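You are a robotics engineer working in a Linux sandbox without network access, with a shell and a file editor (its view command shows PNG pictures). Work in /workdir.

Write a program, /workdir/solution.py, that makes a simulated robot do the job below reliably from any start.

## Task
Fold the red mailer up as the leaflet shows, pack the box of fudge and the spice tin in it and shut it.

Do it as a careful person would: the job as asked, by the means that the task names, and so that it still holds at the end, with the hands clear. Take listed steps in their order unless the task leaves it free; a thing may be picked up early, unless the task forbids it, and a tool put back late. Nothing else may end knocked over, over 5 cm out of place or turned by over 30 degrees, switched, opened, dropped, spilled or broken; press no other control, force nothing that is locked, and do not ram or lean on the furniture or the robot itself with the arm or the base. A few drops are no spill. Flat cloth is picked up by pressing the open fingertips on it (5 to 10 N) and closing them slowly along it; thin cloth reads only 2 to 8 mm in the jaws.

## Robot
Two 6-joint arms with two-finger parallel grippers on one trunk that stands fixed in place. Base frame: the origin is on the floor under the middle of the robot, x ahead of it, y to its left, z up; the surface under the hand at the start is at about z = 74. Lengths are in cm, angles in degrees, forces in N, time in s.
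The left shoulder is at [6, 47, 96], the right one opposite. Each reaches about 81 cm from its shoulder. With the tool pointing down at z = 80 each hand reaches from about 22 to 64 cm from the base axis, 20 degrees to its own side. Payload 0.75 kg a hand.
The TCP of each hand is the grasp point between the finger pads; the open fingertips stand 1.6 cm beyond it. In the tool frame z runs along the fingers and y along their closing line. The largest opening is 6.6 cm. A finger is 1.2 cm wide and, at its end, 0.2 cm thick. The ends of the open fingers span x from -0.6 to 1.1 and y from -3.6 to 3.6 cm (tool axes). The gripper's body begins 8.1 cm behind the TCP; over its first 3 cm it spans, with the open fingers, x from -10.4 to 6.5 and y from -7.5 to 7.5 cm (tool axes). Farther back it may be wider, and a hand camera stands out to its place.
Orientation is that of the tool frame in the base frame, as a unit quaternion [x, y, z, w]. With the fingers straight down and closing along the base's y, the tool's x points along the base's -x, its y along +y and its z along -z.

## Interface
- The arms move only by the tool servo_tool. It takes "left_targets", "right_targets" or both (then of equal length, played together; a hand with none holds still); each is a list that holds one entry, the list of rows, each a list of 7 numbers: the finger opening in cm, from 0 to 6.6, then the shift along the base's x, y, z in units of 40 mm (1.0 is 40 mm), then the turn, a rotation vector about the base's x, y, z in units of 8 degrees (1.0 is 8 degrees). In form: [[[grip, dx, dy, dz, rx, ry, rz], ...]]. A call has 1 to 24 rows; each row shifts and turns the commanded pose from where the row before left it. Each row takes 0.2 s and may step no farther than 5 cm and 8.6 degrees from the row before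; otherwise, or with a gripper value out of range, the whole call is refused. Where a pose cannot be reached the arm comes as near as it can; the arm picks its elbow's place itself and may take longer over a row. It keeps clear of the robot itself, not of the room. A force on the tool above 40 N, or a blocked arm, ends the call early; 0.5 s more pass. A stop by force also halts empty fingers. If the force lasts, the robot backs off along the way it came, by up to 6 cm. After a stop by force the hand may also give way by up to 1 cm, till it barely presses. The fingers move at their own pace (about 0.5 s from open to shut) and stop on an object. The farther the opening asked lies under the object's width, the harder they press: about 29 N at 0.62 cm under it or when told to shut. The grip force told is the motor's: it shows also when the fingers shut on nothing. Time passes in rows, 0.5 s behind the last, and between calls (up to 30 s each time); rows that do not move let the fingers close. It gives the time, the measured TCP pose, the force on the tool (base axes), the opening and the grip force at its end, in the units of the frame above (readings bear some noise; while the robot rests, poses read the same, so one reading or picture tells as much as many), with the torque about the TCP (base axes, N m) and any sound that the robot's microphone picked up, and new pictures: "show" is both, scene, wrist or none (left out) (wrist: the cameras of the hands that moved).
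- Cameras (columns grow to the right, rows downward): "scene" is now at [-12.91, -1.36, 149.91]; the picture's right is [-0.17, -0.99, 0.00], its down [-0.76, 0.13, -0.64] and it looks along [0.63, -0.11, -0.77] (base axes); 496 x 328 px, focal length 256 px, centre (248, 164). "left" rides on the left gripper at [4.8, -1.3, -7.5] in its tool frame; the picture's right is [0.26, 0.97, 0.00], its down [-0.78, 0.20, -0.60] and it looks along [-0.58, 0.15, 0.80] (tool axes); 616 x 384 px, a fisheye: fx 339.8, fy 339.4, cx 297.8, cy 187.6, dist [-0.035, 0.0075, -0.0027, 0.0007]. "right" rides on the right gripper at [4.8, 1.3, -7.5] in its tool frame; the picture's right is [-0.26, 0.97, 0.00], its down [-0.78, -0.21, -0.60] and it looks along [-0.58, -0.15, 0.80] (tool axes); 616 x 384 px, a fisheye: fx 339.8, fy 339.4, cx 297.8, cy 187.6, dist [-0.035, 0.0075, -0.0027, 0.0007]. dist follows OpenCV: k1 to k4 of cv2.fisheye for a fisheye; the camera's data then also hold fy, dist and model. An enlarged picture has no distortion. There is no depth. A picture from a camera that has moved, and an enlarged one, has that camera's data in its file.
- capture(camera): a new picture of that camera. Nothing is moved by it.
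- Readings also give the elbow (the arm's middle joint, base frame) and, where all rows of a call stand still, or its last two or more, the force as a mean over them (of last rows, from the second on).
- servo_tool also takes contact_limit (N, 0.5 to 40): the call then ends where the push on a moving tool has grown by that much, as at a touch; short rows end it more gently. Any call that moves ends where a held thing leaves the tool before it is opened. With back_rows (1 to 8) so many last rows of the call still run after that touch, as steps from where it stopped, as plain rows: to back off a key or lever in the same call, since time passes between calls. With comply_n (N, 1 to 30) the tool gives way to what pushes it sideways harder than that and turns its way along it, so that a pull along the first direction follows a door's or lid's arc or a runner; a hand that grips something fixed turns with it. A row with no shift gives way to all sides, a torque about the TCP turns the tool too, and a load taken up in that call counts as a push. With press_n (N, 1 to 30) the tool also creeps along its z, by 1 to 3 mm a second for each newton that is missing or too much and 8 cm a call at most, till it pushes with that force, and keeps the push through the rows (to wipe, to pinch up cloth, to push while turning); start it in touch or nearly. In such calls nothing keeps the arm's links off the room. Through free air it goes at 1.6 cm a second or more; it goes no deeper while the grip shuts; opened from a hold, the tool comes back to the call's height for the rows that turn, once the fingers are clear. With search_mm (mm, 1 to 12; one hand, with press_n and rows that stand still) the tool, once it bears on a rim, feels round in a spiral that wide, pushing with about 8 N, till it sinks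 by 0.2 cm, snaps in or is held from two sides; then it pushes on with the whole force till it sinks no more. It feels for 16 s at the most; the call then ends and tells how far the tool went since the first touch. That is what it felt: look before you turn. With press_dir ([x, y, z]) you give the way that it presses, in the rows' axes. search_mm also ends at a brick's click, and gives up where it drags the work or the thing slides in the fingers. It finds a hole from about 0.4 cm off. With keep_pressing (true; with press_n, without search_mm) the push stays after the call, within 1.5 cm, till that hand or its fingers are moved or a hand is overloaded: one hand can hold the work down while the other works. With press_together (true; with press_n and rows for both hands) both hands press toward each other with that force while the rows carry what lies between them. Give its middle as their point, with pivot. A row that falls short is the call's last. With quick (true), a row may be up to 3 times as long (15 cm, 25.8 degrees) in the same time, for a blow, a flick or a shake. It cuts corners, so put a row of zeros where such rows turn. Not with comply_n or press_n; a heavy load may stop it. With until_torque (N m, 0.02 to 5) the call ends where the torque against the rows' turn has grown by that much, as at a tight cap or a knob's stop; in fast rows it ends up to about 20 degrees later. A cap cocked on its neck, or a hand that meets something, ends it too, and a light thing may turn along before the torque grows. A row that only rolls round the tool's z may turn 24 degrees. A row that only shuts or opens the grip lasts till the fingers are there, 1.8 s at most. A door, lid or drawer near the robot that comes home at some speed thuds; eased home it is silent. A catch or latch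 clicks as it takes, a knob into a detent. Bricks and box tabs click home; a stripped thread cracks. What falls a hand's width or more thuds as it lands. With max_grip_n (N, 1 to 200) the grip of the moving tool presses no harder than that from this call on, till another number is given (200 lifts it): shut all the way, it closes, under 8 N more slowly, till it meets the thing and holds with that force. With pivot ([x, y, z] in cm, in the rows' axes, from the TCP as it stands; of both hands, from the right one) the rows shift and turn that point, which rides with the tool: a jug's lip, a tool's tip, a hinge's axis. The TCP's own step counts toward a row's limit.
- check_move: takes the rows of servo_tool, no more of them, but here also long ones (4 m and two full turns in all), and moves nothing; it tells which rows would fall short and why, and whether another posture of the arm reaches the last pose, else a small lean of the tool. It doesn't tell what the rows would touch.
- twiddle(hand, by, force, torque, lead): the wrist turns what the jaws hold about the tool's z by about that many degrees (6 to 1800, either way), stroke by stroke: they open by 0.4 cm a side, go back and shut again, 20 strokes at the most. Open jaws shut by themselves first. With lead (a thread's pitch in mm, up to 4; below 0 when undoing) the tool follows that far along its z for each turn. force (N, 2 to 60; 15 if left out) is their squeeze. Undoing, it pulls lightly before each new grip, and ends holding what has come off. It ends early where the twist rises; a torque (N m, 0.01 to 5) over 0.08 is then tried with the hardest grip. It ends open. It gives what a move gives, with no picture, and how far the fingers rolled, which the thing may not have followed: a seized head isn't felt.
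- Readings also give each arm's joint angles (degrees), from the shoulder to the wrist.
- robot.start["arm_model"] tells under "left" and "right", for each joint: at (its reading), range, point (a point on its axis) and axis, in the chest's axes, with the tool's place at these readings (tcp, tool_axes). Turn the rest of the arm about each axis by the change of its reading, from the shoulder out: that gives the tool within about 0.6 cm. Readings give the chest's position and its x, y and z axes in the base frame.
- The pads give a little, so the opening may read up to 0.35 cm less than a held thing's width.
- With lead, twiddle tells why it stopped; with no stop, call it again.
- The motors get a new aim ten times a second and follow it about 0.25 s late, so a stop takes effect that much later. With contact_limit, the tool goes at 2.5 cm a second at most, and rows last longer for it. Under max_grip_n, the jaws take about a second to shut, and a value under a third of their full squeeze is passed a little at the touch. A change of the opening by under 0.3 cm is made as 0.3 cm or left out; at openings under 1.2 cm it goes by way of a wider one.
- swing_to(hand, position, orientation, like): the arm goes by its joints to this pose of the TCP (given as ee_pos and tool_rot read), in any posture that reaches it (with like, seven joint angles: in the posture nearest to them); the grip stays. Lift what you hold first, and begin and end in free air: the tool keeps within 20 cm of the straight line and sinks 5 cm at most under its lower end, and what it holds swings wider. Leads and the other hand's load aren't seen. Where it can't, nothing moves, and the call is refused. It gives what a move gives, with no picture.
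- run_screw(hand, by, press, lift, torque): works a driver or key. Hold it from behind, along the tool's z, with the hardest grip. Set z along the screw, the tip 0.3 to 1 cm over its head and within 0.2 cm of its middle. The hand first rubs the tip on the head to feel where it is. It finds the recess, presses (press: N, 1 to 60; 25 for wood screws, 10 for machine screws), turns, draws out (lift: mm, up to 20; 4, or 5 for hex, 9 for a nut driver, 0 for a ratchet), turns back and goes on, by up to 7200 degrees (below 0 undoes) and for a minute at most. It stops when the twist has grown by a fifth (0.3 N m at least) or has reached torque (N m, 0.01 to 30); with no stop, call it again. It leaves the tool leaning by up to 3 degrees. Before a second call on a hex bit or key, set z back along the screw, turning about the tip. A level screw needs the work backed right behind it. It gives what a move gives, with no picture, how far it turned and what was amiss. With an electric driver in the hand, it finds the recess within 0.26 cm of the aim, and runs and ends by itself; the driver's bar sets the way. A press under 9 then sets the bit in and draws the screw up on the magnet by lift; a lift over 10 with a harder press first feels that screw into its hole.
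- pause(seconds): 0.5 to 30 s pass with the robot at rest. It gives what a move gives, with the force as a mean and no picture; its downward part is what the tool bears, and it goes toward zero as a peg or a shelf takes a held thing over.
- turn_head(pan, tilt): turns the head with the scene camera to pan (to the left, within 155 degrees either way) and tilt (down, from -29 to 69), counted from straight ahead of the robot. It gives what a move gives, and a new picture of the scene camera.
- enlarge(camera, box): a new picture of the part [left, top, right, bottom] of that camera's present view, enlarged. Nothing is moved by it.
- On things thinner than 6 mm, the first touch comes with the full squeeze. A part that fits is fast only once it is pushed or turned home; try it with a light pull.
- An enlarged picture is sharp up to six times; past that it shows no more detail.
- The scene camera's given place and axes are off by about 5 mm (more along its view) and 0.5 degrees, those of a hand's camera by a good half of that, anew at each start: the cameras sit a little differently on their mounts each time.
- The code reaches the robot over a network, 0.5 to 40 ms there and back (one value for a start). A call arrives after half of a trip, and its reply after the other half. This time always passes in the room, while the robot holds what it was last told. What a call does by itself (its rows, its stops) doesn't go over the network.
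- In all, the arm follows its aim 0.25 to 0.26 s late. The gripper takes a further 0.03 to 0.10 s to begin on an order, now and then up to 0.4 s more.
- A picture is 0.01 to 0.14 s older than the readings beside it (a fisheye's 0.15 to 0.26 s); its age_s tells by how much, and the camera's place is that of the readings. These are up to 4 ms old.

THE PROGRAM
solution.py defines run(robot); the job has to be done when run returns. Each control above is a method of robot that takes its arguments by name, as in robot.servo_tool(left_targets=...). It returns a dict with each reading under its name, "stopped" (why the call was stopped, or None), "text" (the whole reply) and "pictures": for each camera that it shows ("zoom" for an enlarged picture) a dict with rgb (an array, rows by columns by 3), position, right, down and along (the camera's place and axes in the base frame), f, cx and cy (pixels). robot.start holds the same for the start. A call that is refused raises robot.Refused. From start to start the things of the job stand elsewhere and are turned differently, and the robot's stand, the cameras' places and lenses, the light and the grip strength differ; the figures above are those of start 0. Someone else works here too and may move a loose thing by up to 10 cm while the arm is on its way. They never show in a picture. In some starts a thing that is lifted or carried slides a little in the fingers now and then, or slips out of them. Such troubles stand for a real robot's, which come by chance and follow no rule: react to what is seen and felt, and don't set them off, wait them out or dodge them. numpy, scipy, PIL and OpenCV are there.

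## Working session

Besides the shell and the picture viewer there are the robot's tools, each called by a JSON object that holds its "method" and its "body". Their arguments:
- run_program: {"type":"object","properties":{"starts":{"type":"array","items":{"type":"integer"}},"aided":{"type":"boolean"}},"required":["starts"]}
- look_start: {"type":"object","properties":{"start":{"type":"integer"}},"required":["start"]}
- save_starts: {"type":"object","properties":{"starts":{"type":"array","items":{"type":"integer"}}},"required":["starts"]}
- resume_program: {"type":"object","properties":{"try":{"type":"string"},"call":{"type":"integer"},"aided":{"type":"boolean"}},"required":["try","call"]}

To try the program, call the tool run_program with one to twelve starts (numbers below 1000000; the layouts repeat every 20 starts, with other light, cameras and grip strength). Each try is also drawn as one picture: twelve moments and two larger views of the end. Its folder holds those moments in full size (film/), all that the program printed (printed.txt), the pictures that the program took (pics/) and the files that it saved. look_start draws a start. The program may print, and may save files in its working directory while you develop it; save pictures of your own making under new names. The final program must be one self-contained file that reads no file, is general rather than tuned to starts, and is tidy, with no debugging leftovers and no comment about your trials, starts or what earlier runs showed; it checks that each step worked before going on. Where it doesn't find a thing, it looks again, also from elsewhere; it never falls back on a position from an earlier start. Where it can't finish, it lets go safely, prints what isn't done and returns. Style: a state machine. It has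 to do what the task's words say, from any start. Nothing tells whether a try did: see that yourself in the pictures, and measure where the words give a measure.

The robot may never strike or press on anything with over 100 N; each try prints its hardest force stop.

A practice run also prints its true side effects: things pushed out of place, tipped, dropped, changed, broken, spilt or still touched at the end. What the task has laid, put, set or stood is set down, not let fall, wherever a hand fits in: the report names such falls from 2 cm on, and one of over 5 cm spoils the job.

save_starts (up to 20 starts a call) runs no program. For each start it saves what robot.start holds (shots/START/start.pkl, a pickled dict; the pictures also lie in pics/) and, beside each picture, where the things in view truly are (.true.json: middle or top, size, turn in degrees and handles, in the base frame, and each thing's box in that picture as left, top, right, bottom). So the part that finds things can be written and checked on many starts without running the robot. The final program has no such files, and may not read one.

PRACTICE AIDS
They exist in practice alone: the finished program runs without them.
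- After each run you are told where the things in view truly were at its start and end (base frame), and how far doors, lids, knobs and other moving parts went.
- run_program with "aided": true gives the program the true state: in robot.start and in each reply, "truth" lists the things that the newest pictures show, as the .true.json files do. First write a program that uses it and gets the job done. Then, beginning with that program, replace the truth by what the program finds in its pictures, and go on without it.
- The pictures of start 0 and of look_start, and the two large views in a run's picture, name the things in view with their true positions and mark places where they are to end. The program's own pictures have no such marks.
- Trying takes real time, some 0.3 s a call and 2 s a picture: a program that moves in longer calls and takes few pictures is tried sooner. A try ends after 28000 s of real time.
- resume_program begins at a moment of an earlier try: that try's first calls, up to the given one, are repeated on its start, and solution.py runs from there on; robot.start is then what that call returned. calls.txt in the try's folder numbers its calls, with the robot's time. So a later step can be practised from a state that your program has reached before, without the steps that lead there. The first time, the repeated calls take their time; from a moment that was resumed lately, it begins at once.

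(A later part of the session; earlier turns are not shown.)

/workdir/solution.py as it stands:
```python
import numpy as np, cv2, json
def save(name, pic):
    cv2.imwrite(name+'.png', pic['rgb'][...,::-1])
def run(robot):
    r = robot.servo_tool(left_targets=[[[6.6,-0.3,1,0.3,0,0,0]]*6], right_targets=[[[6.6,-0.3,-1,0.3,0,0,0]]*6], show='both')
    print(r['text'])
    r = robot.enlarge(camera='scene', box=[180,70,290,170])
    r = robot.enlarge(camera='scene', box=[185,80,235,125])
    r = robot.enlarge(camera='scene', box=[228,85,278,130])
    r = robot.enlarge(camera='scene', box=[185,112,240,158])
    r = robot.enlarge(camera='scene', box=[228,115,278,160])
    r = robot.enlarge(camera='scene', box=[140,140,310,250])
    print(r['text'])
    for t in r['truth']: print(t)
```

View /workdir/pics/leaf.png

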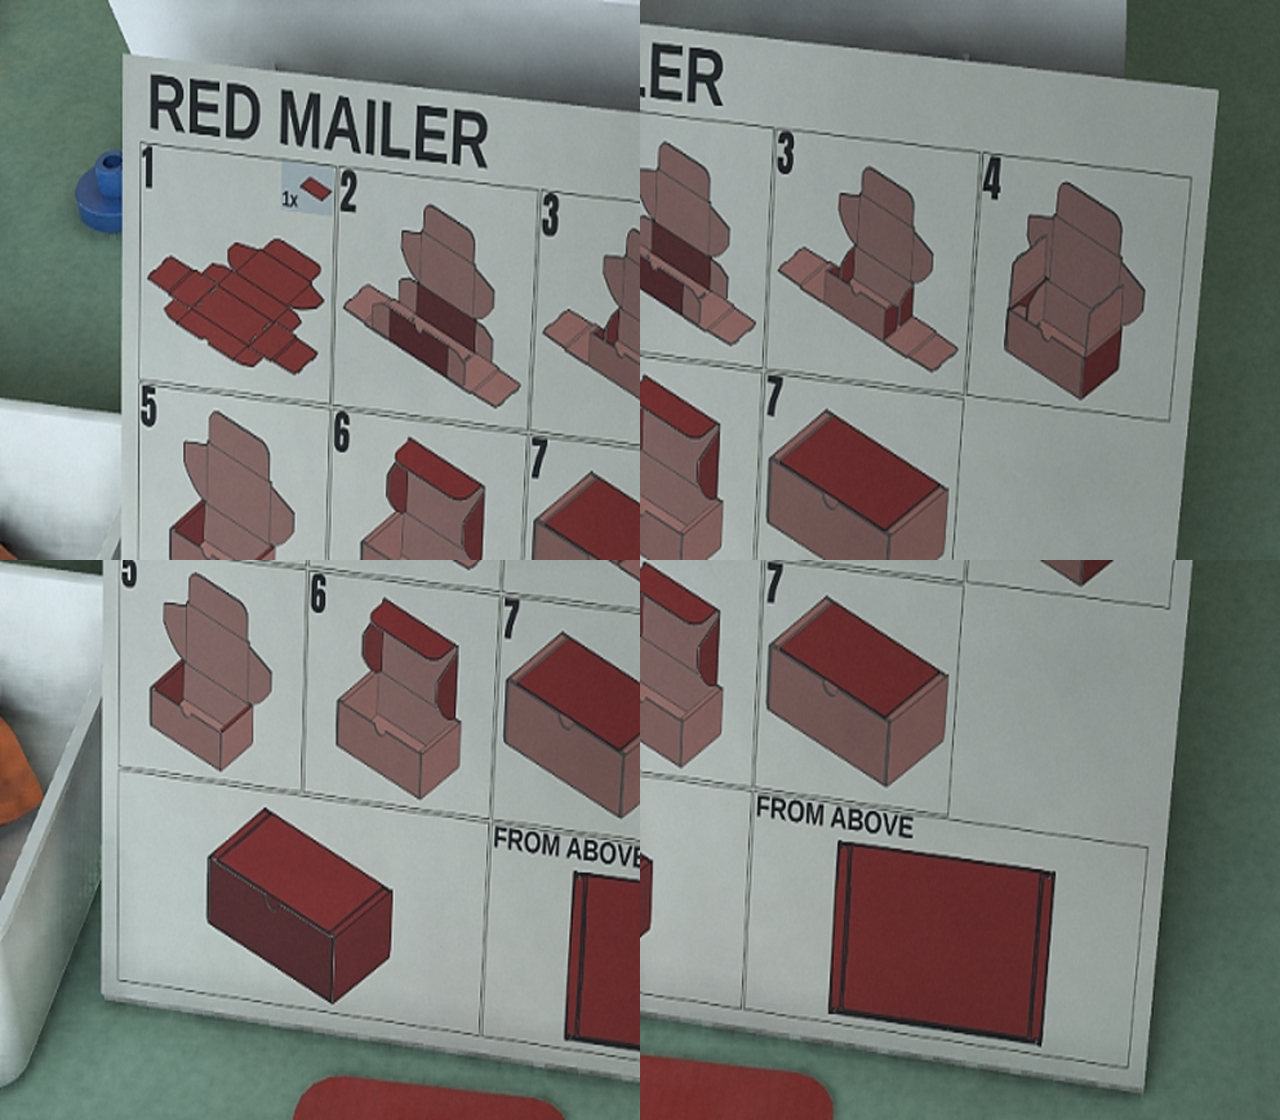

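View /workdir/pics/leaf2.png

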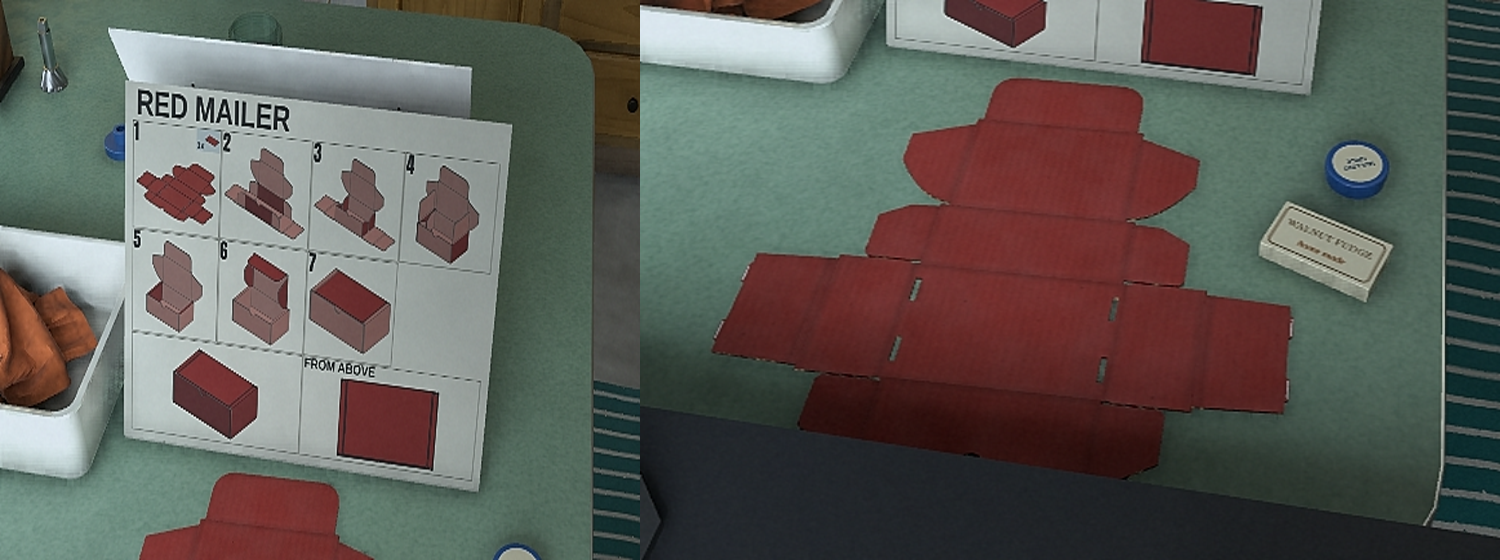

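```bash
cd /workdir; cat > geo0.py <<'EOF'
import json,pickle,numpy as np,collections
acc=collections.defaultdict(lambda: collections.defaultdict(list))
for i in range(20):
    T={}
    for c in ['scene','left','right']:
        d=json.load(open(f'shots/{i}/pics/000_{c}.true.json'))
        for t in d['things']: T[t['name']]=t
    m=T['red mailer']; c=np.array(m['centre']); a=np.radians(m['yaw'])
    R=np.array([[np.cos(a),np.sin(a),0],[-np.sin(a),np.cos(a),0],[0,0,1]])
    for n,t in T.items():
        if n.startswith('red mailer '):
            for k in ['centre','pivot','top']:
                if k in t: acc[n][k].append(R@(np.array(t[k])-c))
            if 'handles' in t: acc[n]['handle'].append(R@(np.array(t['handles'][0])-c))
            if 'axis' in t: acc[n]['axis'].append(R@np.array(t['axis']))
            if 'shut_open' in t: acc[n]['so'].append(t['shut_open'])
for n in sorted(acc):
    print(n[11:], len(next(iter(acc[n].values()))))
    for k,v in acc[n].items(): print('    ',k,np.round(np.mean(v,0),2),np.round(np.std(v,0),2))
EOF
python3 geo0.py
```

```text
back wall 20
     centre [-0.    8.67  0.  ] [0.05 0.05 0.  ]
     pivot [0.   5.41 0.  ] [0.06 0.05 0.  ]
     axis [ 1. -0.  0.] [0.   0.01 0.  ]
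     so [90.  0.] [0. 0.]
front wall 12
     centre [-0.  -8.6  0. ] [0.05 0.05 0.  ]
     pivot [ 0.01 -5.39  0.  ] [0.03 0.05 0.  ]
     axis [-1.  0.  0.] [0.   0.01 0.  ]
     so [90.  0.] [0. 0.]
inside 20
     top [-0.   0.4  0.2] [0.04 0.03 0.  ]
left back ear 18
     centre [-10.88   8.49   0.  ] [0.05 0.07 0.  ]
     pivot [-8.48  8.73  0.  ] [0.05 0.06 0.  ]
     handle [-12.69   8.13   0.  ] [0.06 0.08 0.  ]
     axis [0. 1. 0.] [0.01 0.   0.  ]
     so [90.  0.] [0. 0.]
left front ear 14
     centre [-10.87  -8.53   0.  ] [0.05 0.07 0.  ]
     pivot [-8.48 -8.74  0.  ] [0.05 0.06 0.  ]
     handle [-12.68  -8.15   0.  ] [0.05 0.08 0.  ]
     axis [-0.  1.  0.] [0.01 0.   0.  ]
     so [90.  0.] [0. 0.]
left inner wall 15
     centre [-19.22  -0.03   0.  ] [0.03 0.09 0.  ]
     pivot [-1.603e+01 -1.000e-02  0.000e+00] [0.04 0.1  0.  ]
     handle [-2.165e+01 -1.000e-02  0.000e+00] [0.04 0.12 0.  ]
     axis [0. 1. 0.] [0.01 0.   0.  ]
     so [90.  0.] [0. 0.]
left lid wing 12
     centre [-10.07  17.15   0.  ] [0.09 0.06 0.  ]
     pivot [-7.69 16.97  0.  ] [0.09 0.07 0.  ]
     handle [-12.49  18.18   0.  ] [0.08 0.08 0.  ]
     axis [0. 1. 0.] [0.01 0.   0.  ]
     so [90.  0.] [0. 0.]
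left outer wall 20
     centre [-12.1   0.    0. ] [0.03 0.07 0.  ]
     pivot [-8.83 -0.01  0.  ] [0.04 0.06 0.  ]
     axis [0. 1. 0.] [0.01 0.   0.  ]
     so [90.  0.] [0. 0.]
left wall top 17
     centre [-15.69  -0.02   0.  ] [0.05 0.09 0.  ]
     pivot [-15.34  -0.02   0.  ] [0.04 0.09 0.  ]
     axis [0. 1. 0.] [0.01 0.   0.  ]
     so [90.  0.] [0. 0.]
lid 15
     centre [ 0.02 17.14  0.  ] [0.08 0.04 0.  ]
     pivot [1.00e-02 1.19e+01 0.00e+00] [0.07 0.05 0.  ]
     axis [ 1. -0.  0.] [0.   0.01 0.  ]
     so [90.  0.] [0. 0.]
right back ear 18
     centre [10.89  8.51  0.  ] [0.06 0.08 0.  ]
     pivot [8.49 8.72 0.  ] [0.06 0.07 0.  ]
     handle [12.7   8.11  0.  ] [0.05 0.09 0.  ]
     axis [-0. -1.  0.] [0.01 0.   0.  ]
     so [90.  0.] [0. 0.]
right front ear 13
     centre [10.89 -8.51  0.  ] [0.05 0.08 0.  ]
     pivot [ 8.49 -8.71  0.  ] [0.07 0.05 0.  ]
     handle [12.69 -8.11  0.  ] [0.05 0.09 0.  ]
     axis [ 0. -1.  0.] [0.01 0.   0.  ]
     so [90.  0.] [0. 0.]
right inner wall 17
     centre [19.21 -0.    0.  ] [0.04 0.12 0.  ]
     pivot [16.01  0.    0.  ] [0.03 0.11 0.  ]
     handle [21.63 -0.    0.  ] [0.03 0.14 0.  ]
     axis [-0. -1.  0.] [0.01 0.   0.  ]
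     so [90.  0.] [0. 0.]
right lid wing 9
     centre [10.14 17.14  0.  ] [0.09 0.06 0.  ]
     pivot [ 7.75 16.97  0.  ] [0.09 0.07 0.  ]
     handle [12.53 18.16  0.  ] [0.1 0.1 0. ]
     axis [-0. -1.  0.] [0.01 0.   0.  ]
     so [90.  0.] [0. 0.]
right outer wall 16
     centre [ 1.209e+01 -1.000e-02  0.000e+00] [0.02 0.07 0.  ]
     pivot [8.83 0.01 0.  ] [0.04 0.06 0.  ]
     axis [-0. -1.  0.] [0.01 0.   0.  ]
     so [90.  0.] [0. 0.]
right wall top 18
     centre [15.7  0.   0. ] [0.04 0.09 0.  ]
     pivot [15.32 -0.    0.  ] [0.04 0.1  0.  ]
     axis [ 0. -1.  0.] [0.01 0.   0.  ]
     so [90.  0.] [0. 0.]
tuck flap 6
     centre [ 0.04 25.28  0.  ] [0.12 0.06 0.  ]
     pivot [ 0.04 22.38  0.  ] [0.12 0.06 0.  ]
     handle [ 0.05 27.4   0.  ] [0.11 0.03 0.  ]
     axis [ 1. -0.  0.] [0.   0.01 0.  ]
     so [90.  0.] [0. 0.]
```

```bash
cd /workdir; python3 --version; pip list 2>/dev/null; which gcc g++ cc; cat runs/002_start10/pics/007_zoom.json
```

```text
Python 3.13.15
{"position": [-12.35, 1.38, 150.01], "right": [0.1637, -0.9865, 0.0], "down": [-0.7251, -0.1203, -0.6781], "along": [0.669, 0.111, -0.735], "f": 652.8, "cx": 315.1, "cy": 73.6, "age_s": 0.042}which: no gcc in (/usr/local/sbin:/usr/local/bin:/usr/sbin:/usr/bin:/sbin:/bin)
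which: no g++ in (/usr/local/sbin:/usr/local/bin:/usr/sbin:/usr/bin:/sbin:/bin)
which: no cc in (/usr/local/sbin:/usr/local/bin:/usr/sbin:/usr/bin:/sbin:/bin)
```

```bash
cd /workdir; python3 -c "
import pickle,numpy as np,cv2
ims=[]
for i in [1,6,16,19]:
    s=pickle.load(open(f'shots/{i}/start.pkl','rb'))
    ims.append(np.hstack([s['pictures']['left']['rgb'],s['pictures']['right']['rgb']]))
    print({k:v for k,v in s['pictures']['left'].items() if k!='rgb'})
    print({k:v for k,v in s['pictures']['scene'].items() if k!='rgb'})
cv2.imwrite('pics/w.png',np.vstack(ims[:3])[...,::-1])
"
```

```text
{'position': array([ 27.28,  34.42, 111.19]), 'right': array([-0.256 ,  0.9667,  0.004 ]), 'down': array([0.7798, 0.204 , 0.5919]), 'along': array([ 0.5713,  0.1546, -0.806 ]), 'f': 339.8, 'cx': 297.8, 'cy': 187.6, 'fy': 339.4, 'dist': array([-0.035 ,  0.0075, -0.0027,  0.0007]), 'model': 'fisheye', 'age_s': 0.187}
{'position': array([-12.87,   0.49, 149.83]), 'right': array([ 0.0633, -0.998 ,  0.    ]), 'down': array([-0.7738, -0.049 , -0.6316]), 'along': array([ 0.6303,  0.04  , -0.7753]), 'f': 205.7, 'cx': 248.0, 'cy': 164.0, 'age_s': 0.031}
{'position': array([ 29.91,  22.  , 113.13]), 'right': array([-0.2543,  0.9671,  0.0073]), 'down': array([0.7793, 0.2004, 0.5937]), 'along': array([ 0.5728,  0.1567, -0.8047]), 'f': 339.8, 'cx': 297.8, 'cy': 187.6, 'fy': 339.4, 'dist': array([-0.035 ,  0.0075, -0.0027,  0.0007]), 'model': 'fisheye', 'age_s': 0.172}
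{'position': array([-14.68,   1.91, 148.17]), 'right': array([ 0.3013, -0.9535,  0.    ]), 'down': array([-0.8587, -0.2713, -0.4349]), 'along': array([ 0.4147,  0.131 , -0.9005]), 'f': 245.7, 'cx': 248.0, 'cy': 164.0, 'age_s': 0.045}
{'position': array([ 33.15,  23.25, 104.55]), 'right': array([-0.2544,  0.9671,  0.0085]), 'down': array([0.7822, 0.2005, 0.5899]), 'along': array([ 0.5688,  0.1568, -0.8073]), 'f': 339.8, 'cx': 297.8, 'cy': 187.6, 'fy': 339.4, 'dist': array([-0.035 ,  0.0075, -0.0027,  0.0007]), 'model': 'fisheye', 'age_s': 0.218}
{'position': array([-12.9 ,   0.99, 149.85]), 'right': array([ 0.1269, -0.9919,  0.    ]), 'down': array([-0.7672, -0.0981, -0.6339]), 'along': array([ 0.6288,  0.0804, -0.7734]), 'f': 191.7, 'cx': 248.0, 'cy': 164.0, 'age_s': 0.019}
{'position': array([ 35.57,  29.99, 114.71]), 'right': array([-0.2555,  0.9668,  0.0062]), 'down': array([0.782 , 0.2029, 0.5892]), 'along': array([ 0.5684,  0.1553, -0.808 ]), 'f': 339.8, 'cx': 297.8, 'cy': 187.6, 'fy': 339.4, 'dist': array([-0.035 ,  0.0075, -0.0027,  0.0007]), 'model': 'fisheye', 'age_s': 0.224}
{'position': array([-14.79,  -1.12, 147.92]), 'right': array([-0.1865, -0.9825,  0.    ]), 'down': array([-0.9013,  0.1711, -0.398 ]), 'along': array([ 0.391 , -0.0742, -0.9174]), 'f': 196.2, 'cx': 248.0, 'cy': 164.0, 'age_s': 0.043}
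```

View /workdir/pics/w.png

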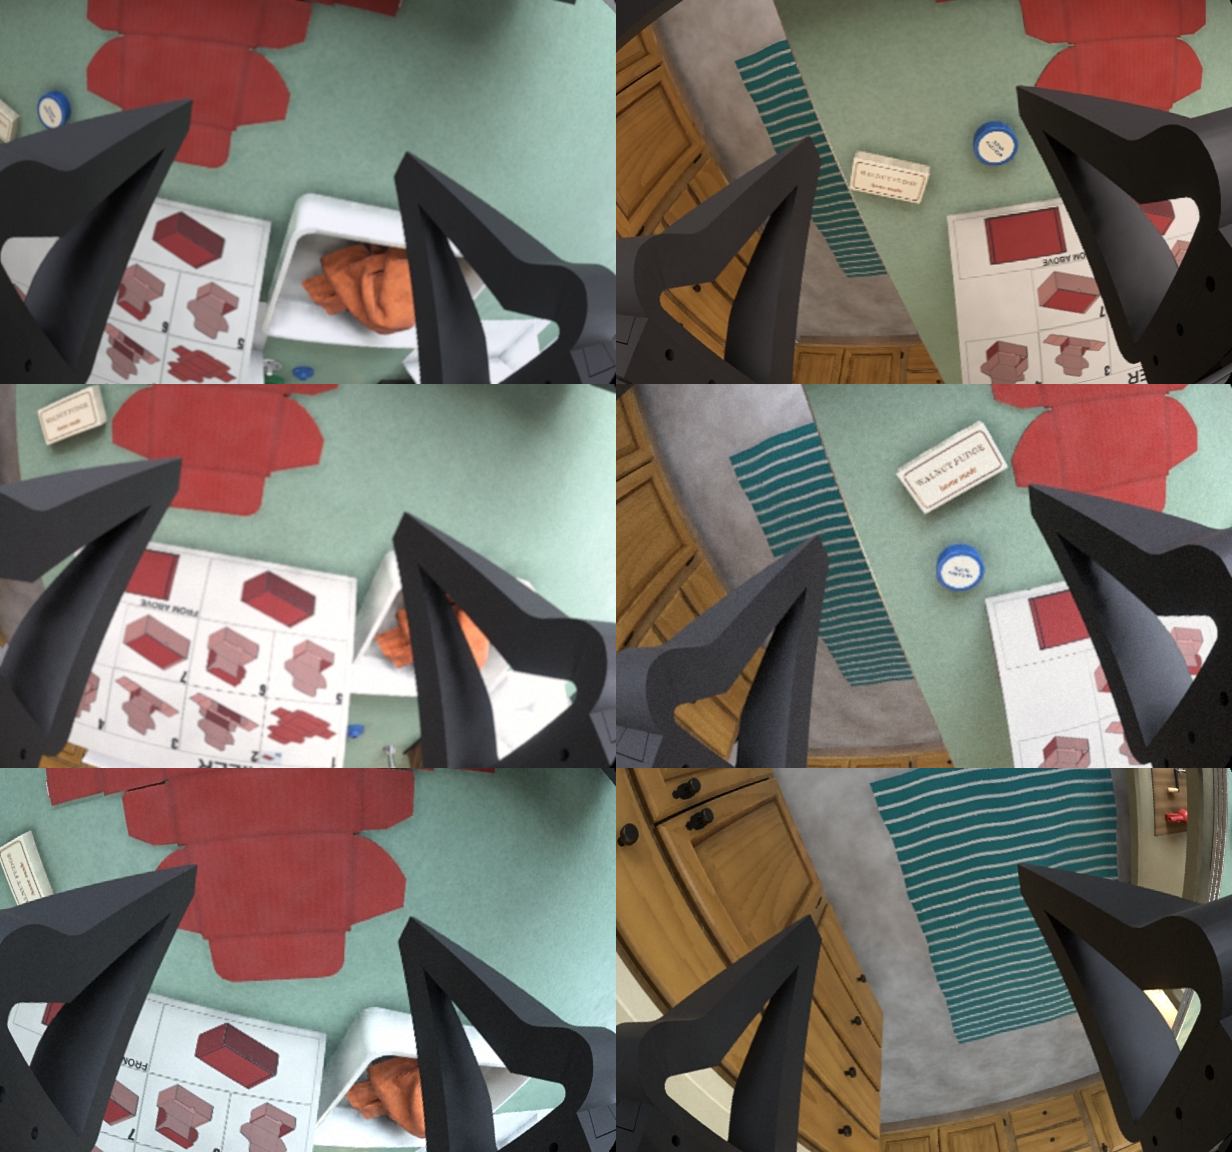

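```bash
mkdir -p /workdir/dev; cd /workdir/dev; cat > lib0.py <<'EOF'
import numpy as np, cv2, json, pickle, time
from scipy.spatial.transform import Rotation as Rot
np.set_printoptions(precision=2, suppress=True, linewidth=200)
def unit(v):
    v=np.asarray(v,float); return v/np.linalg.norm(v)
def rot(axis,deg): return Rot.from_rotvec(unit(axis)*np.radians(deg)).as_matrix()
def frame(z,y):
    z=unit(z); y=np.asarray(y,float); y=unit(y-z*(y@z)); return np.column_stack([np.cross(y,z),y,z])
DOWN=frame([0,0,-1],[0,1,0])
class Bot:
    def __init__(s,robot):
        s.r=robot; s.last=robot.start; s.cmd={}; s.grip={}
        for h in ('left','right'):
            s.cmd[h]=s.pose(h); s.grip[h]=min(6.6,s.last[h+'_grip_width'])
    def pose(s,h):
        return np.array(s.last[h+'_ee_pos']), Rot.from_quat(s.last[h+'_tool_rot']).as_matrix()
    def rows(s,h,p,R,g,n):
        p0,R0=s.cmd[h]
        d=(np.asarray(p)-p0)/n/4; w=np.degrees(Rot.from_matrix(R@R0.T).as_rotvec())/n/8
        return [[float(g),*map(float,d),*map(float,w)]]*n
    def go(s,step=3.0,turn=8.0,show=None,hold=0,kw={},**tg):
        T={}
        n=1
        for h,t in tg.items():
            p=s.cmd[h][0] if t[0] is None else np.asarray(t[0],float)
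            R=s.cmd[h][1] if len(t)<2 or t[1] is None else t[1]
            g=s.grip[h] if len(t)<3 or t[2] is None else t[2]
            T[h]=(p,R,g)
            n=max(n,int(np.ceil(np.linalg.norm(p-s.cmd[h][0])/step)),int(np.ceil(np.degrees(Rot.from_matrix(R@s.cmd[h][1].T).magnitude())/turn)))
        rows={h:s.rows(h,*T[h],n)+[[float(T[h][2]),0,0,0,0,0,0]]*hold for h in T}
        n+=hold
        for i in range(0,n,24):
            a={h+'_targets':[rows[h][i:i+24]] for h in T}
            if show and i+24>=n: a['show']=show
            s.last=s.r.servo_tool(**a,**kw)
            if s.last['stopped']: print('STOPPED',s.last['stopped']); break
        for h in T:
            s.cmd[h]=T[h][:2]; s.grip[h]=T[h][2]
            if s.last['stopped']: s.cmd[h]=s.pose(h)
        return s.last
    def say(s,tag=''):
        o=f"{tag} t={s.last['t']}"
        for h in ('left','right'):
            p,R=s.pose(h); pc,Rc=s.cmd[h]
            o+=f" | {h[0]} p={p} e={p-pc} er={np.degrees(Rot.from_matrix(R@Rc.T).as_rotvec()).round(1)} F={np.array(s.last[h+'_wrist_force'])} g={s.last[h+'_grip_width']}"
        print(o)
    def zoom(s,centre,radius,cam='scene'):
        c=s.scene
        d=np.asarray(centre)-c['position']; z=d@c['along']
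        x=c['cx']+c['f']*(d@c['right'])/z; y=c['cy']+c['f']*(d@c['down'])/z; r=c['f']*radius/z
        box=[max(0,x-r*1.5),max(0,y-r),min(496,x+r*1.5),min(328,y+r)]
        return s.r.enlarge(camera='scene',box=[int(round(b)) for b in box])
EOF
cat > e1.py <<'EOF'
def run(robot):
    b=Bot(robot); b.scene=robot.start['pictures']['scene']
    b.say('start')
    b.go(right=([30,-10,105],DOWN),left=([30,45,105],DOWN)); b.say('go')
    b.go(right=(None,),left=(None,)); b.say('zero')
    b.go(right=(None,),left=(None,),hold=5); b.say('zero')
    for i in range(6):
        b.go(right=(b.cmd['right'][0]+[0.1,0,0],)); b.say('x+0.1')
    for i in range(6):
        b.go(right=(b.cmd['right'][0]+[0,0,-0.1],)); b.say('z-0.1')
    c=b.scene; al=np.array(c['along']); ri=np.array(c['right']); dn=np.array(c['down'])
    P=np.array(c['position'])+al*55
    b.go(right=(P,frame(-ri,dn)));b.say('side')
    print(b.last['text'])
    r=b.zoom(P+ri*7,11); r=b.zoom(P+ri*2,5)
    b.go(right=(None,None,0.0),hold=3);b.say('shut')
    r=b.zoom(P+ri*7,11); r=b.zoom(P+ri*2,5)
    b.go(right=(P,frame(-ri,al)));b.say('side2')
    r=b.zoom(P+ri*7,11); r=b.zoom(P+ri*2,5)
    b.go(right=(P,frame(-ri,-dn)),show='wrist');b.say('side3')
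    r=b.zoom(P+ri*7,11); r=b.zoom(P+ri*2,5)
    b.go(right=([30,-30,105],DOWN))
    for (x,y) in [(33,5),(33,22),(33,40),(48,15),(48,30),(58,22)]:
        b.zoom([x,y,74],8)
    b.zoom([40,22,74],22)
    b.go(left=([30,22,100],DOWN,6.6),show='wrist')
    r=robot.enlarge(camera='left',box=[150,0,450,190]); print(r['text']); print({k:v for k,v in r['pictures']['zoom'].items() if k!='rgb'})
    b.go(left=([22,22,95],DOWN,0.0),show='wrist',hold=3)
EOF
cat lib0.py e1.py > ../solution.py
```

```text
(no output)
```

{"method": "run_program", "body": {"starts": [17], "aided": true}}

```text
start 17: the program ran to its end; ended at 32 s after 38 calls; force stops 0; side effects: none; picture: runs/003_start17/film.png
truly, at the start (base frame, cm): red mailer middle [38.2, 24.4, 74.1], turned -82.0 degrees; box of fudge middle [34.9, -10.7, 74.9], turned 18.0 degrees; red mailer inside top [38.6, 24.5, 74.3], turned -82.0 degrees; spice tin middle [47.6, -8.2, 74.9], turned -31.0 degrees; red mailer left back ear middle [45.2, 36.4, 74.1], turned to 0.0 degrees (shut 90.0, open 0.0); red mailer left outer wall middle [36.6, 36.4, 74.1], turned to -0.0 degrees (shut 90.0, open 0.0); red mailer left wall top middle [36.1, 40.0, 74.1], turned to 0.0 degrees (shut 90.0, open 0.0); red mailer back wall middle [46.8, 25.6, 74.1], turned to -0.0 degrees (shut 90.0, open 0.0); red mailer left inner wall middle [35.6, 43.5, 74.1], turned to 0.0 degrees (shut 90.0, open 0.0); red mailer left lid wing middle [53.8, 36.7, 74.1], turned to 0.0 degrees (shut 90.0, open 0.0); red mailer left front ear middle [28.3, 34.1, 74.1], turned to -0.0 degrees (shut 90.0, open 0.0); red mailer lid middle [55.2, 26.7, 74.1], turned to -0.0 degrees (shut 90.0, open 0.0); red mailer front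 wall middle [29.7, 23.3, 74.1], turned to 0.0 degrees (shut 90.0, open 0.0); red mailer right back ear middle [48.1, 14.8, 74.1], turned to 0.0 degrees (shut 90.0, open 0.0); red mailer right outer wall middle [39.8, 12.4, 74.1], turned to -0.0 degrees (shut 90.0, open 0.0); red mailer tuck flap middle [63.2, 27.8, 74.1], turned to -0.0 degrees (shut 90.0, open 0.0)
truly, at the end (base frame, cm): red mailer middle [38.2, 24.4, 74.1], turned -82.0 degrees; box of fudge middle [34.9, -10.7, 74.9], turned 18.0 degrees; red mailer inside top [38.6, 24.5, 74.3], turned -82.0 degrees; spice tin middle [47.6, -8.2, 74.9], turned -31.0 degrees; red mailer front wall middle [29.7, 23.3, 74.1], turned to 0.0 degrees (shut 90.0, open 0.0); red mailer left front ear middle [28.3, 34.1, 74.1], turned to -0.0 degrees (shut 90.0, open 0.0); red mailer right front ear middle [31.2, 12.5, 74.1], turned to -0.0 degrees (shut 90.0, open 0.0); red mailer left outer wall middle [36.6, 36.4, 74.1], turned to -0.0 degrees (shut 90.0, open 0.0); red mailer right outer wall middle [39.8, 12.4, 74.1], turned to -0.0 degrees (shut 90.0, open 0.0); red mailer left wall top middle [36.1, 40.0, 74.1], turned to 0.0 degrees (shut 90.0, open 0.0); red mailer right wall top middle [40.3, 8.9, 74.1], turned to 0.0 degrees (shut 90.0, open 0.0); red mailer back wall middle [46.8, 25.6, 74.1], turned to -0.0 degrees (shut 90.0, open 0.0); red mailer left inner wall middle [35.6, 43.5, 74.1], turned to 0.0 degrees (shut 90.0, open 0.0); red mailer right inner wall middle [40.8, 5.4, 74.1], turned to 0.0 degrees (shut 90.0, open 0.0); red mailer left back ear middle [45.2, 36.4, 74.1], turned to 0.0 degrees (shut 90.0, open 0.0); red mailer right back ear middle [48.1, 14.8, 74.1], turned to 0.0 degrees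 (shut 90.0, open 0.0)
truly, parts that move: red mailer left back ear turns from 90 (shut) to 0 (open) degrees: 0 at the start, 0 to 0 on the way, 0 at the end; red mailer left outer wall turns from 90 (shut) to 0 (open) degrees: -0 at the start, -0 to -0 on the way, -0 at the end; red mailer left wall top turns from 90 (shut) to 0 (open) degrees: 0 at the start, 0 to 0 on the way, 0 at the end; red mailer back wall turns from 90 (shut) to 0 (open) degrees: -0 at the start, -0 to -0 on the way, -0 at the end; red mailer left inner wall turns from 90 (shut) to 0 (open) degrees: 0 at the start, 0 to 0 on the way, 0 at the end; red mailer left lid wing turns from 90 (shut) to 0 (open) degrees: 0 at the start, 0 to 0 on the way, 0 at the end; red mailer left front ear turns from 90 (shut) to 0 (open) degrees: -0 at the start, -0 to -0 on the way, -0 at the end; red mailer lid turns from 90 (shut) to 0 (open) degrees: -0 at the start, -0 to -0 on the way, -0 at the end
p=[ 30.51  -9.96 104.48] e=[-0.09  0.04 -0.12] er=[-0.2  0.5 -0.2] F=[1.6 4.1 2.2] g=6.6
z-0.1 t=12.2 | l p=[ 30.15  44.94 105.17] e=[ 0.15 -0.06  0.17] er=[-0.2  0.1  0.1] F=[ 2.5 -0.2 -0.1] g=6.6 | r p=[ 30.56  -9.87 104.45] e=[-0.04  0.13 -0.05] er=[-0.1  0.3 -0.2] F=[1.4 2.8 0.6] g=6.6
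z-0.1 t=13.0 | l p=[ 30.15  44.94 105.17] e=[ 0.15 -0.06  0.17] er=[-0.2  0.1  0.1] F=[1.2 0.4 0.9] g=6.6 | r p=[ 30.54  -9.89 104.3 ] e=[-0.06  0.11 -0.1 ] er=[-0.2  0.3 -0.2] F=[2.8 4.8 2. ] g=6.6
side t=16.5 | l p=[ 30.11  44.93 105.16] e=[ 0.11 -0.07  0.16] er=[-0.2  0.1  0.1] F=[1.2 0.3 0.1] g=6.6 | r p=[ 26.69  -2.31 107.92] e=[ 1.73 -3.35 -2.16] er=[-15.9  31.9 -31.1] F=[1.  3.1 0.1] g=6.6
t: 16.5
left_ee_pos: [30.11, 44.93, 105.16]
left_tool_rot: [-0.001, 1.0, -0.002, -0.001]
left_wrist_force: [1.2, 0.3, 0.1]
left_torque: [0.01, -0.06, 0.0]
left_grip_width: 6.6
left_grip_force: 0.1
left_joint angles: [4.7, -22.0, 0.0, 113.7, 0.2, 88.4, 4.8]
left_elbow: [0.31, 47.49, 126.0]
right_ee_pos: [26.69, -2.31, 107.92]
right_tool_rot: [-0.533, 0.637, 0.234, 0.505]
right_wrist_force: [1.0, 3.1, 0.1]
right_torque: [-0.07, -0.02, -0.04]
right_grip_width: 6.6
right_grip_force: 0.0
right_joint angles: [65.4, -5.9, 0.0, 117.2, -28.4, 1.2, 13.5]
right_elbow: [7.2, -44.39, 126.49]
right hand out of reach, approached as far as the arm can: row 14 (row 14: the arm can't take that pose from this posture; short by 0.7 cm and 8.0 degrees)
right joints allow a turn about the tool's z of: [280.0, -250.0]
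chest position: [-0.01, -0.0, 96.01]
chest axes: [[1.0, 0.0, 0.0], [0.0, 1.0, 0.0], [0.0, 0.0, 1.0]]
head pan, tilt: [1.3, 47.1]
shut t=18.3 | l p=[ 30.09  44.93 105.17] e=[ 0.09 -0.07  0.17] er=[-0.2  0.1  0.1] F=[ 1.3 -0.7  0.5] g=6.6 | r p=[ 26.67  -2.31 107.93] e=[ 1.71 -3.35 -2.15] er=[-15.7  31.7 -30.8] F=[0.2 2.8 0.7] g=0.0
side2 t=22.5 | l p=[ 30.07  44.93 105.18] e=[ 0.07 -0.07  0.18] er=[-0.2  0.1  0.1] F=[ 1.5 -0.7  0.3] g=6.6 | r p=[ 26.47  -2.65 108.79] e=[ 1.51 -3.69 -1.29] er=[ 28.6  33.6 -13.7] F=[-1.4 -1.   1.2] g=0.0
side3 t=25.5 | l p=[ 30.06  44.92 105.21] e=[ 0.06 -0.08  0.21] er=[-0.2  0.1  0.1] F=[1.2 0.3 0.5] g=6.6 | r p=[ 26.38  -2.61 108.67] e=[ 1.42 -3.65 -1.41] er=[12.1 33.6 30.5] F=[-2.5 -1.1 -0.1] g=0.0
1.66 times; it has an f, cx and cy of its own
{'position': array([ 24.81,  21.09, 107.66]), 'right': array([-0.26,  0.97,  0.  ]), 'down': array([0.77, 0.2 , 0.6 ]), 'along': array([ 0.58,  0.16, -0.8 ]), 'f': 563.7, 'cx': 302.6, 'cy': 499.1, 'age_s': 0.187}
```

```bash
cd /workdir; head -16 runs/003_start17/printed.txt; ls runs/003_start17/pics/*.png; cat > dev/mont.py <<'EOF'
import sys,cv2,numpy as np,os
# usage: mont.py out cols scale files...
out=sys.argv[1]; cols=int(sys.argv[2]); sc=float(sys.argv[3]); fs=sys.argv[4:]
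ims=[cv2.imread(f) for f in fs]
ims=[cv2.resize(i,None,fx=sc,fy=sc,interpolation=cv2.INTER_CUBIC if sc>1 else cv2.INTER_AREA) for i in ims]
H=max(i.shape[0] for i in ims); W=max(i.shape[1] for i in ims)
rows=(len(ims)+cols-1)//cols
M=np.zeros((rows*H,cols*W,3),np.uint8)
for k,(i,f) in enumerate(zip(ims,fs)):
    cv2.putText(i,os.path.basename(f)[:-4],(3,14),0,0.5,(0,255,255),1)
    M[k//cols*H:k//cols*H+i.shape[0],k%cols*W:k%cols*W+i.shape[1]]=i
cv2.imwrite(out,M)
EOF
python3 dev/mont.py pics/m.png 3 1 $(ls runs/003_start17/pics/*zoom.png | head -9)
```

```text
start t=0.0 | l p=[ 42.11  34.29 101.49] e=[0. 0. 0.] er=[0. 0. 0.] F=[0.  0.7 0.8] g=6.6 | r p=[ 28.94  -2.37 107.39] e=[0. 0. 0.] er=[0. 0. 0.] F=[-0.8 -0.8  0.3] g=6.6
go t=1.8 | l p=[ 30.4   44.86 105.22] e=[ 0.4  -0.14  0.22] er=[-0.1 -0.1  0. ] F=[ 2.9 -0.3  1.1] g=6.6 | r p=[ 29.99  -9.69 104.39] e=[-0.01  0.31 -0.61] er=[-0.8  0.9 -0.2] F=[2.6 4.6 1.3] g=6.6
zero t=2.5 | l p=[ 30.33  44.92 105.23] e=[ 0.33 -0.08  0.23] er=[-0.2 -0.1  0.1] F=[ 2.6 -0.5  1.6] g=6.6 | r p=[ 29.97  -9.74 104.36] e=[-0.03  0.26 -0.64] er=[-0.8  0.9 -0.2] F=[2.5 4.9 1.7] g=6.6
zero t=4.2 | l p=[ 30.29  44.93 105.21] e=[ 0.29 -0.07  0.21] er=[-0.2  0.   0.1] F=[ 2.6 -0.5  1. ] g=6.6 | r p=[ 29.98  -9.79 104.36] e=[-0.02  0.21 -0.64] er=[-0.8  0.9 -0.2] F=[2.5 4.  1.9] g=6.6
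x+0.1 t=4.9 | l p=[ 30.28  44.93 105.2 ] e=[ 0.28 -0.07  0.2 ] er=[-0.2  0.   0.1] F=[ 2.  -0.2  0.3] g=6.6 | r p=[ 30.03  -9.83 104.38] e=[-0.07  0.17 -0.62] er=[-0.8  0.9 -0.1] F=[2.4 2.9 1.6] g=6.6
x+0.1 t=5.7 | l p=[ 30.23  44.9  105.17] e=[ 0.23 -0.1   0.17] er=[-0.2  0.   0.1] F=[ 2.1 -0.1 -0.4] g=6.6 | r p=[ 30.08  -9.87 104.41] e=[-0.12  0.13 -0.59] er=[-0.8  0.8 -0.1] F=[2.1 2.8 1.1] g=6.6
x+0.1 t=6.4 | l p=[ 30.22  44.9  105.17] e=[ 0.22 -0.1   0.17] er=[-0.2  0.   0.1] F=[2.5 0.3 0.7] g=6.6 | r p=[ 30.17  -9.92 104.4 ] e=[-0.13  0.08 -0.6 ] er=[-0.8  0.8 -0.1] F=[-0.2  0.9 -1.9] g=6.6
x+0.1 t=7.1 | l p=[ 30.21  44.9  105.17] e=[ 0.21 -0.1   0.17] er=[-0.2  0.1  0.1] F=[ 2.2 -0.9  0.8] g=6.6 | r p=[ 30.26  -9.97 104.43] e=[-0.14  0.03 -0.57] er=[-0.8  0.8 -0.1] F=[ 0.5  1.4 -0.3] g=6.6
x+0.1 t=7.8 | l p=[ 30.2   44.9  105.16] e=[ 0.2  -0.1   0.16] er=[-0.2  0.1  0.1] F=[1.8 0.1 0.6] g=6.6 | r p=[ 30.31  -9.99 104.45] e=[-0.19  0.01 -0.55] er=[-0.7  0.8 -0.1] F=[ 0.9 -0.8 -2. ] g=6.6
x+0.1 t=8.6 | l p=[ 30.19  44.9  105.16] e=[ 0.19 -0.1   0.16] er=[-0.2  0.1  0.1] F=[ 2.9 -1.2 -0.1] g=6.6 | r p=[ 30.46 -10.02 104.55] e=[-0.14 -0.02 -0.45] er=[-0.6  0.7 -0.1] F=[-2.4 -1.  -2.5] g=6.6
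z-0.1 t=9.3 | l p=[ 30.18  44.9  105.16] e=[ 0.18 -0.1   0.16] er=[-0.2  0.1  0.1] F=[ 1.3 -1.8  0.9] g=6.6 | r p=[ 30.48 -10.   104.57] e=[-0.12  0.   -0.33] er=[-0.5  0.6 -0.1] F=[0.9 1.3 0.7] g=6.6
z-0.1 t=10.0 | l p=[ 30.18  44.94 105.17] e=[ 0.18 -0.06  0.17] er=[-0.2  0.1  0.1] F=[2.1 0.3 0.4] g=6.6 | r p=[ 30.52  -9.97 104.58] e=[-0.08  0.03 -0.22] er=[-0.5  0.5 -0.1] F=[0.3 1.3 0.8] g=6.6
z-0.1 t=10.8 | l p=[ 30.17  44.94 105.17] e=[ 0.17 -0.06  0.17] er=[-0.2  0.1  0.1] F=[1.7 0.4 0.7] g=6.6 | r p=[ 30.52  -9.95 104.5 ] e=[-0.08  0.05 -0.2 ] er=[-0.2  0.5 -0.1] F=[1.8 3.5 2.9] g=6.6
z-0.1 t=11.5 | l p=[ 30.16  44.94 105.17] e=[ 0.16 -0.06  0.17] er=[-0.2  0.1  0.1] F=[ 1.6 -0.6  0.4] g=6.6 | r p=[ 30.51  -9.96 104.48] e=[-0.09  0.04 -0.12] er=[-0.2  0.5 -0.2] F=[1.6 4.1 2.2] g=6.6
z-0.1 t=12.2 | l p=[ 30.15  44.94 105.17] e=[ 0.15 -0.06  0.17] er=[-0.2  0.1  0.1] F=[ 2.5 -0.2 -0.1] g=6.6 | r p=[ 30.56  -9.87 104.45] e=[-0.04  0.13 -0.05] er=[-0.1  0.3 -0.2] F=[1.4 2.8 0.6] g=6.6
z-0.1 t=13.0 | l p=[ 30.15  44.94 105.17] e=[ 0.15 -0.06  0.17] er=[-0.2  0.1  0.1] F=[1.2 0.4 0.9] g=6.6 | r p=[ 30.54  -9.89 104.3 ] e=[-0.06  0.11 -0.1 ] er=[-0.2  0.3 -0.2] F=[2.8 4.8 2. ] g=6.6
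runs/003_start17/pics/000_left.png
runs/003_start17/pics/000_right.png
runs/003_start17/pics/000_scene.png
runs/003_start17/pics/020_zoom.png
runs/003_start17/pics/021_zoom.png
runs/003_start17/pics/023_zoom.png
runs/003_start17/pics/024_zoom.png
runs/003_start17/pics/027_zoom.png
runs/003_start17/pics/028_zoom.png
runs/003_start17/pics/029_right.png
runs/003_start17/pics/030_zoom.png
runs/003_start17/pics/031_zoom.png
runs/003_start17/pics/034_zoom.png
runs/003_start17/pics/035_zoom.png
runs/003_start17/pics/036_zoom.png
runs/003_start17/pics/037_zoom.png
runs/003_start17/pics/038_zoom.png
runs/003_start17/pics/039_zoom.png
runs/003_start17/pics/040_zoom.png
runs/003_start17/pics/041_left.png
runs/003_start17/pics/042_zoom.png
runs/003_start17/pics/043_left.png
```

View /workdir/pics/m.png

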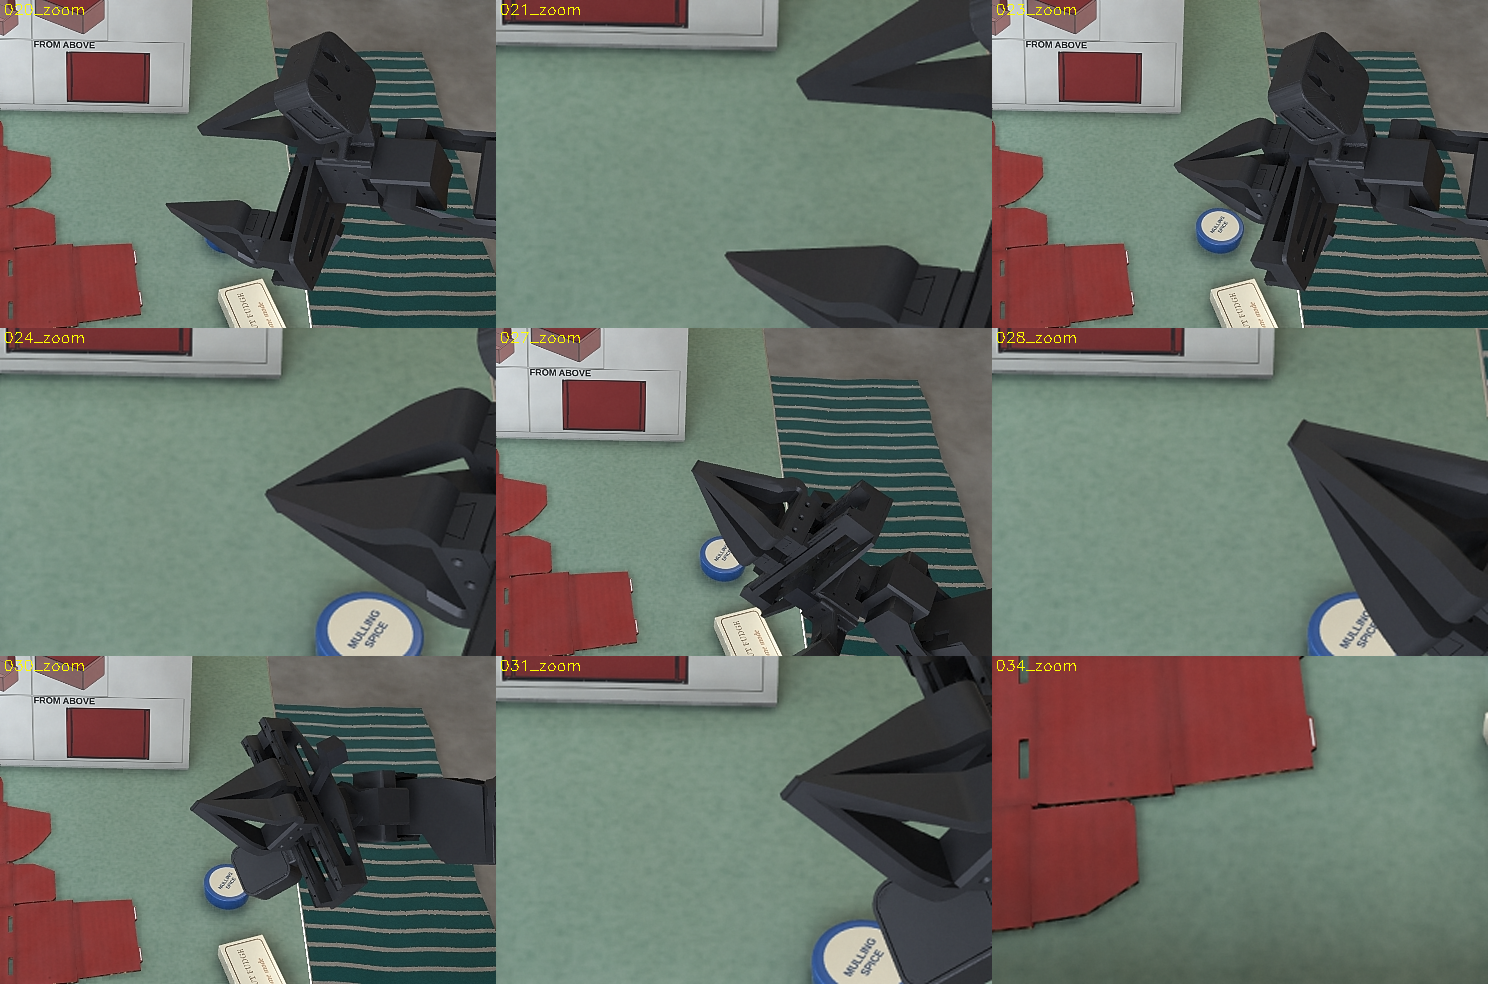

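```bash
cd /workdir; cat > dev/rect.py <<'EOF'
import cv2,numpy as np,json
d='runs/003_start17/pics/'
c=np.array([38.2,24.4,74.15]); a=np.radians(-82)
U=np.array([np.cos(a),np.sin(a),0]);V=np.array([-np.sin(a),np.cos(a),0])
S=30
us=np.arange(-24,24,1/S); vs=np.arange(30,-14,-1/S)
uu,vv=np.meshgrid(us,vs)
def rect(n,off=(0,0)):
    im=cv2.imread(d+n+'.png'); k=json.load(open(d+n+'.json'))
    P=c+(uu+off[0])[...,None]*U+(vv+off[1])[...,None]*V-k['position']
    z=P@k['along']; x=k['cx']+k['f']*(P@k['right'])/z-0.5; y=k['cy']+k['f']*(P@k['down'])/z-0.5
    return cv2.remap(im,x.astype('f4'),y.astype('f4'),cv2.INTER_CUBIC), (x>0)&(y>0)&(x<495)&(y<327)
out,_=rect('040_zoom')
for i in range(34,40):
    r,m=rect(f'0{i}_zoom'); out[m]=r[m]
for u in range(-24,24,2):
    cv2.line(out,(int((u+24)*S),0),(int((u+24)*S),12),(0,255,255)); cv2.putText(out,str(u),(int((u+24)*S)+2,24),0,0.4,(0,255,255))
for v in range(-14,30,2):
    cv2.line(out,(0,int((30-v)*S)),(12,int((30-v)*S)),(0,255,255)); cv2.putText(out,str(v),(14,int((30-v)*S)+4),0,0.4,(0,255,255))
cv2.imwrite('pics/rect.png',out)
EOF
python3 dev/rect.py; python3 dev/mont.py pics/m.png 2 1.2 runs/003_start17/pics/04[1-3]*.png runs/003_start17/pics/029_right.png
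```

```text
(no output)
```

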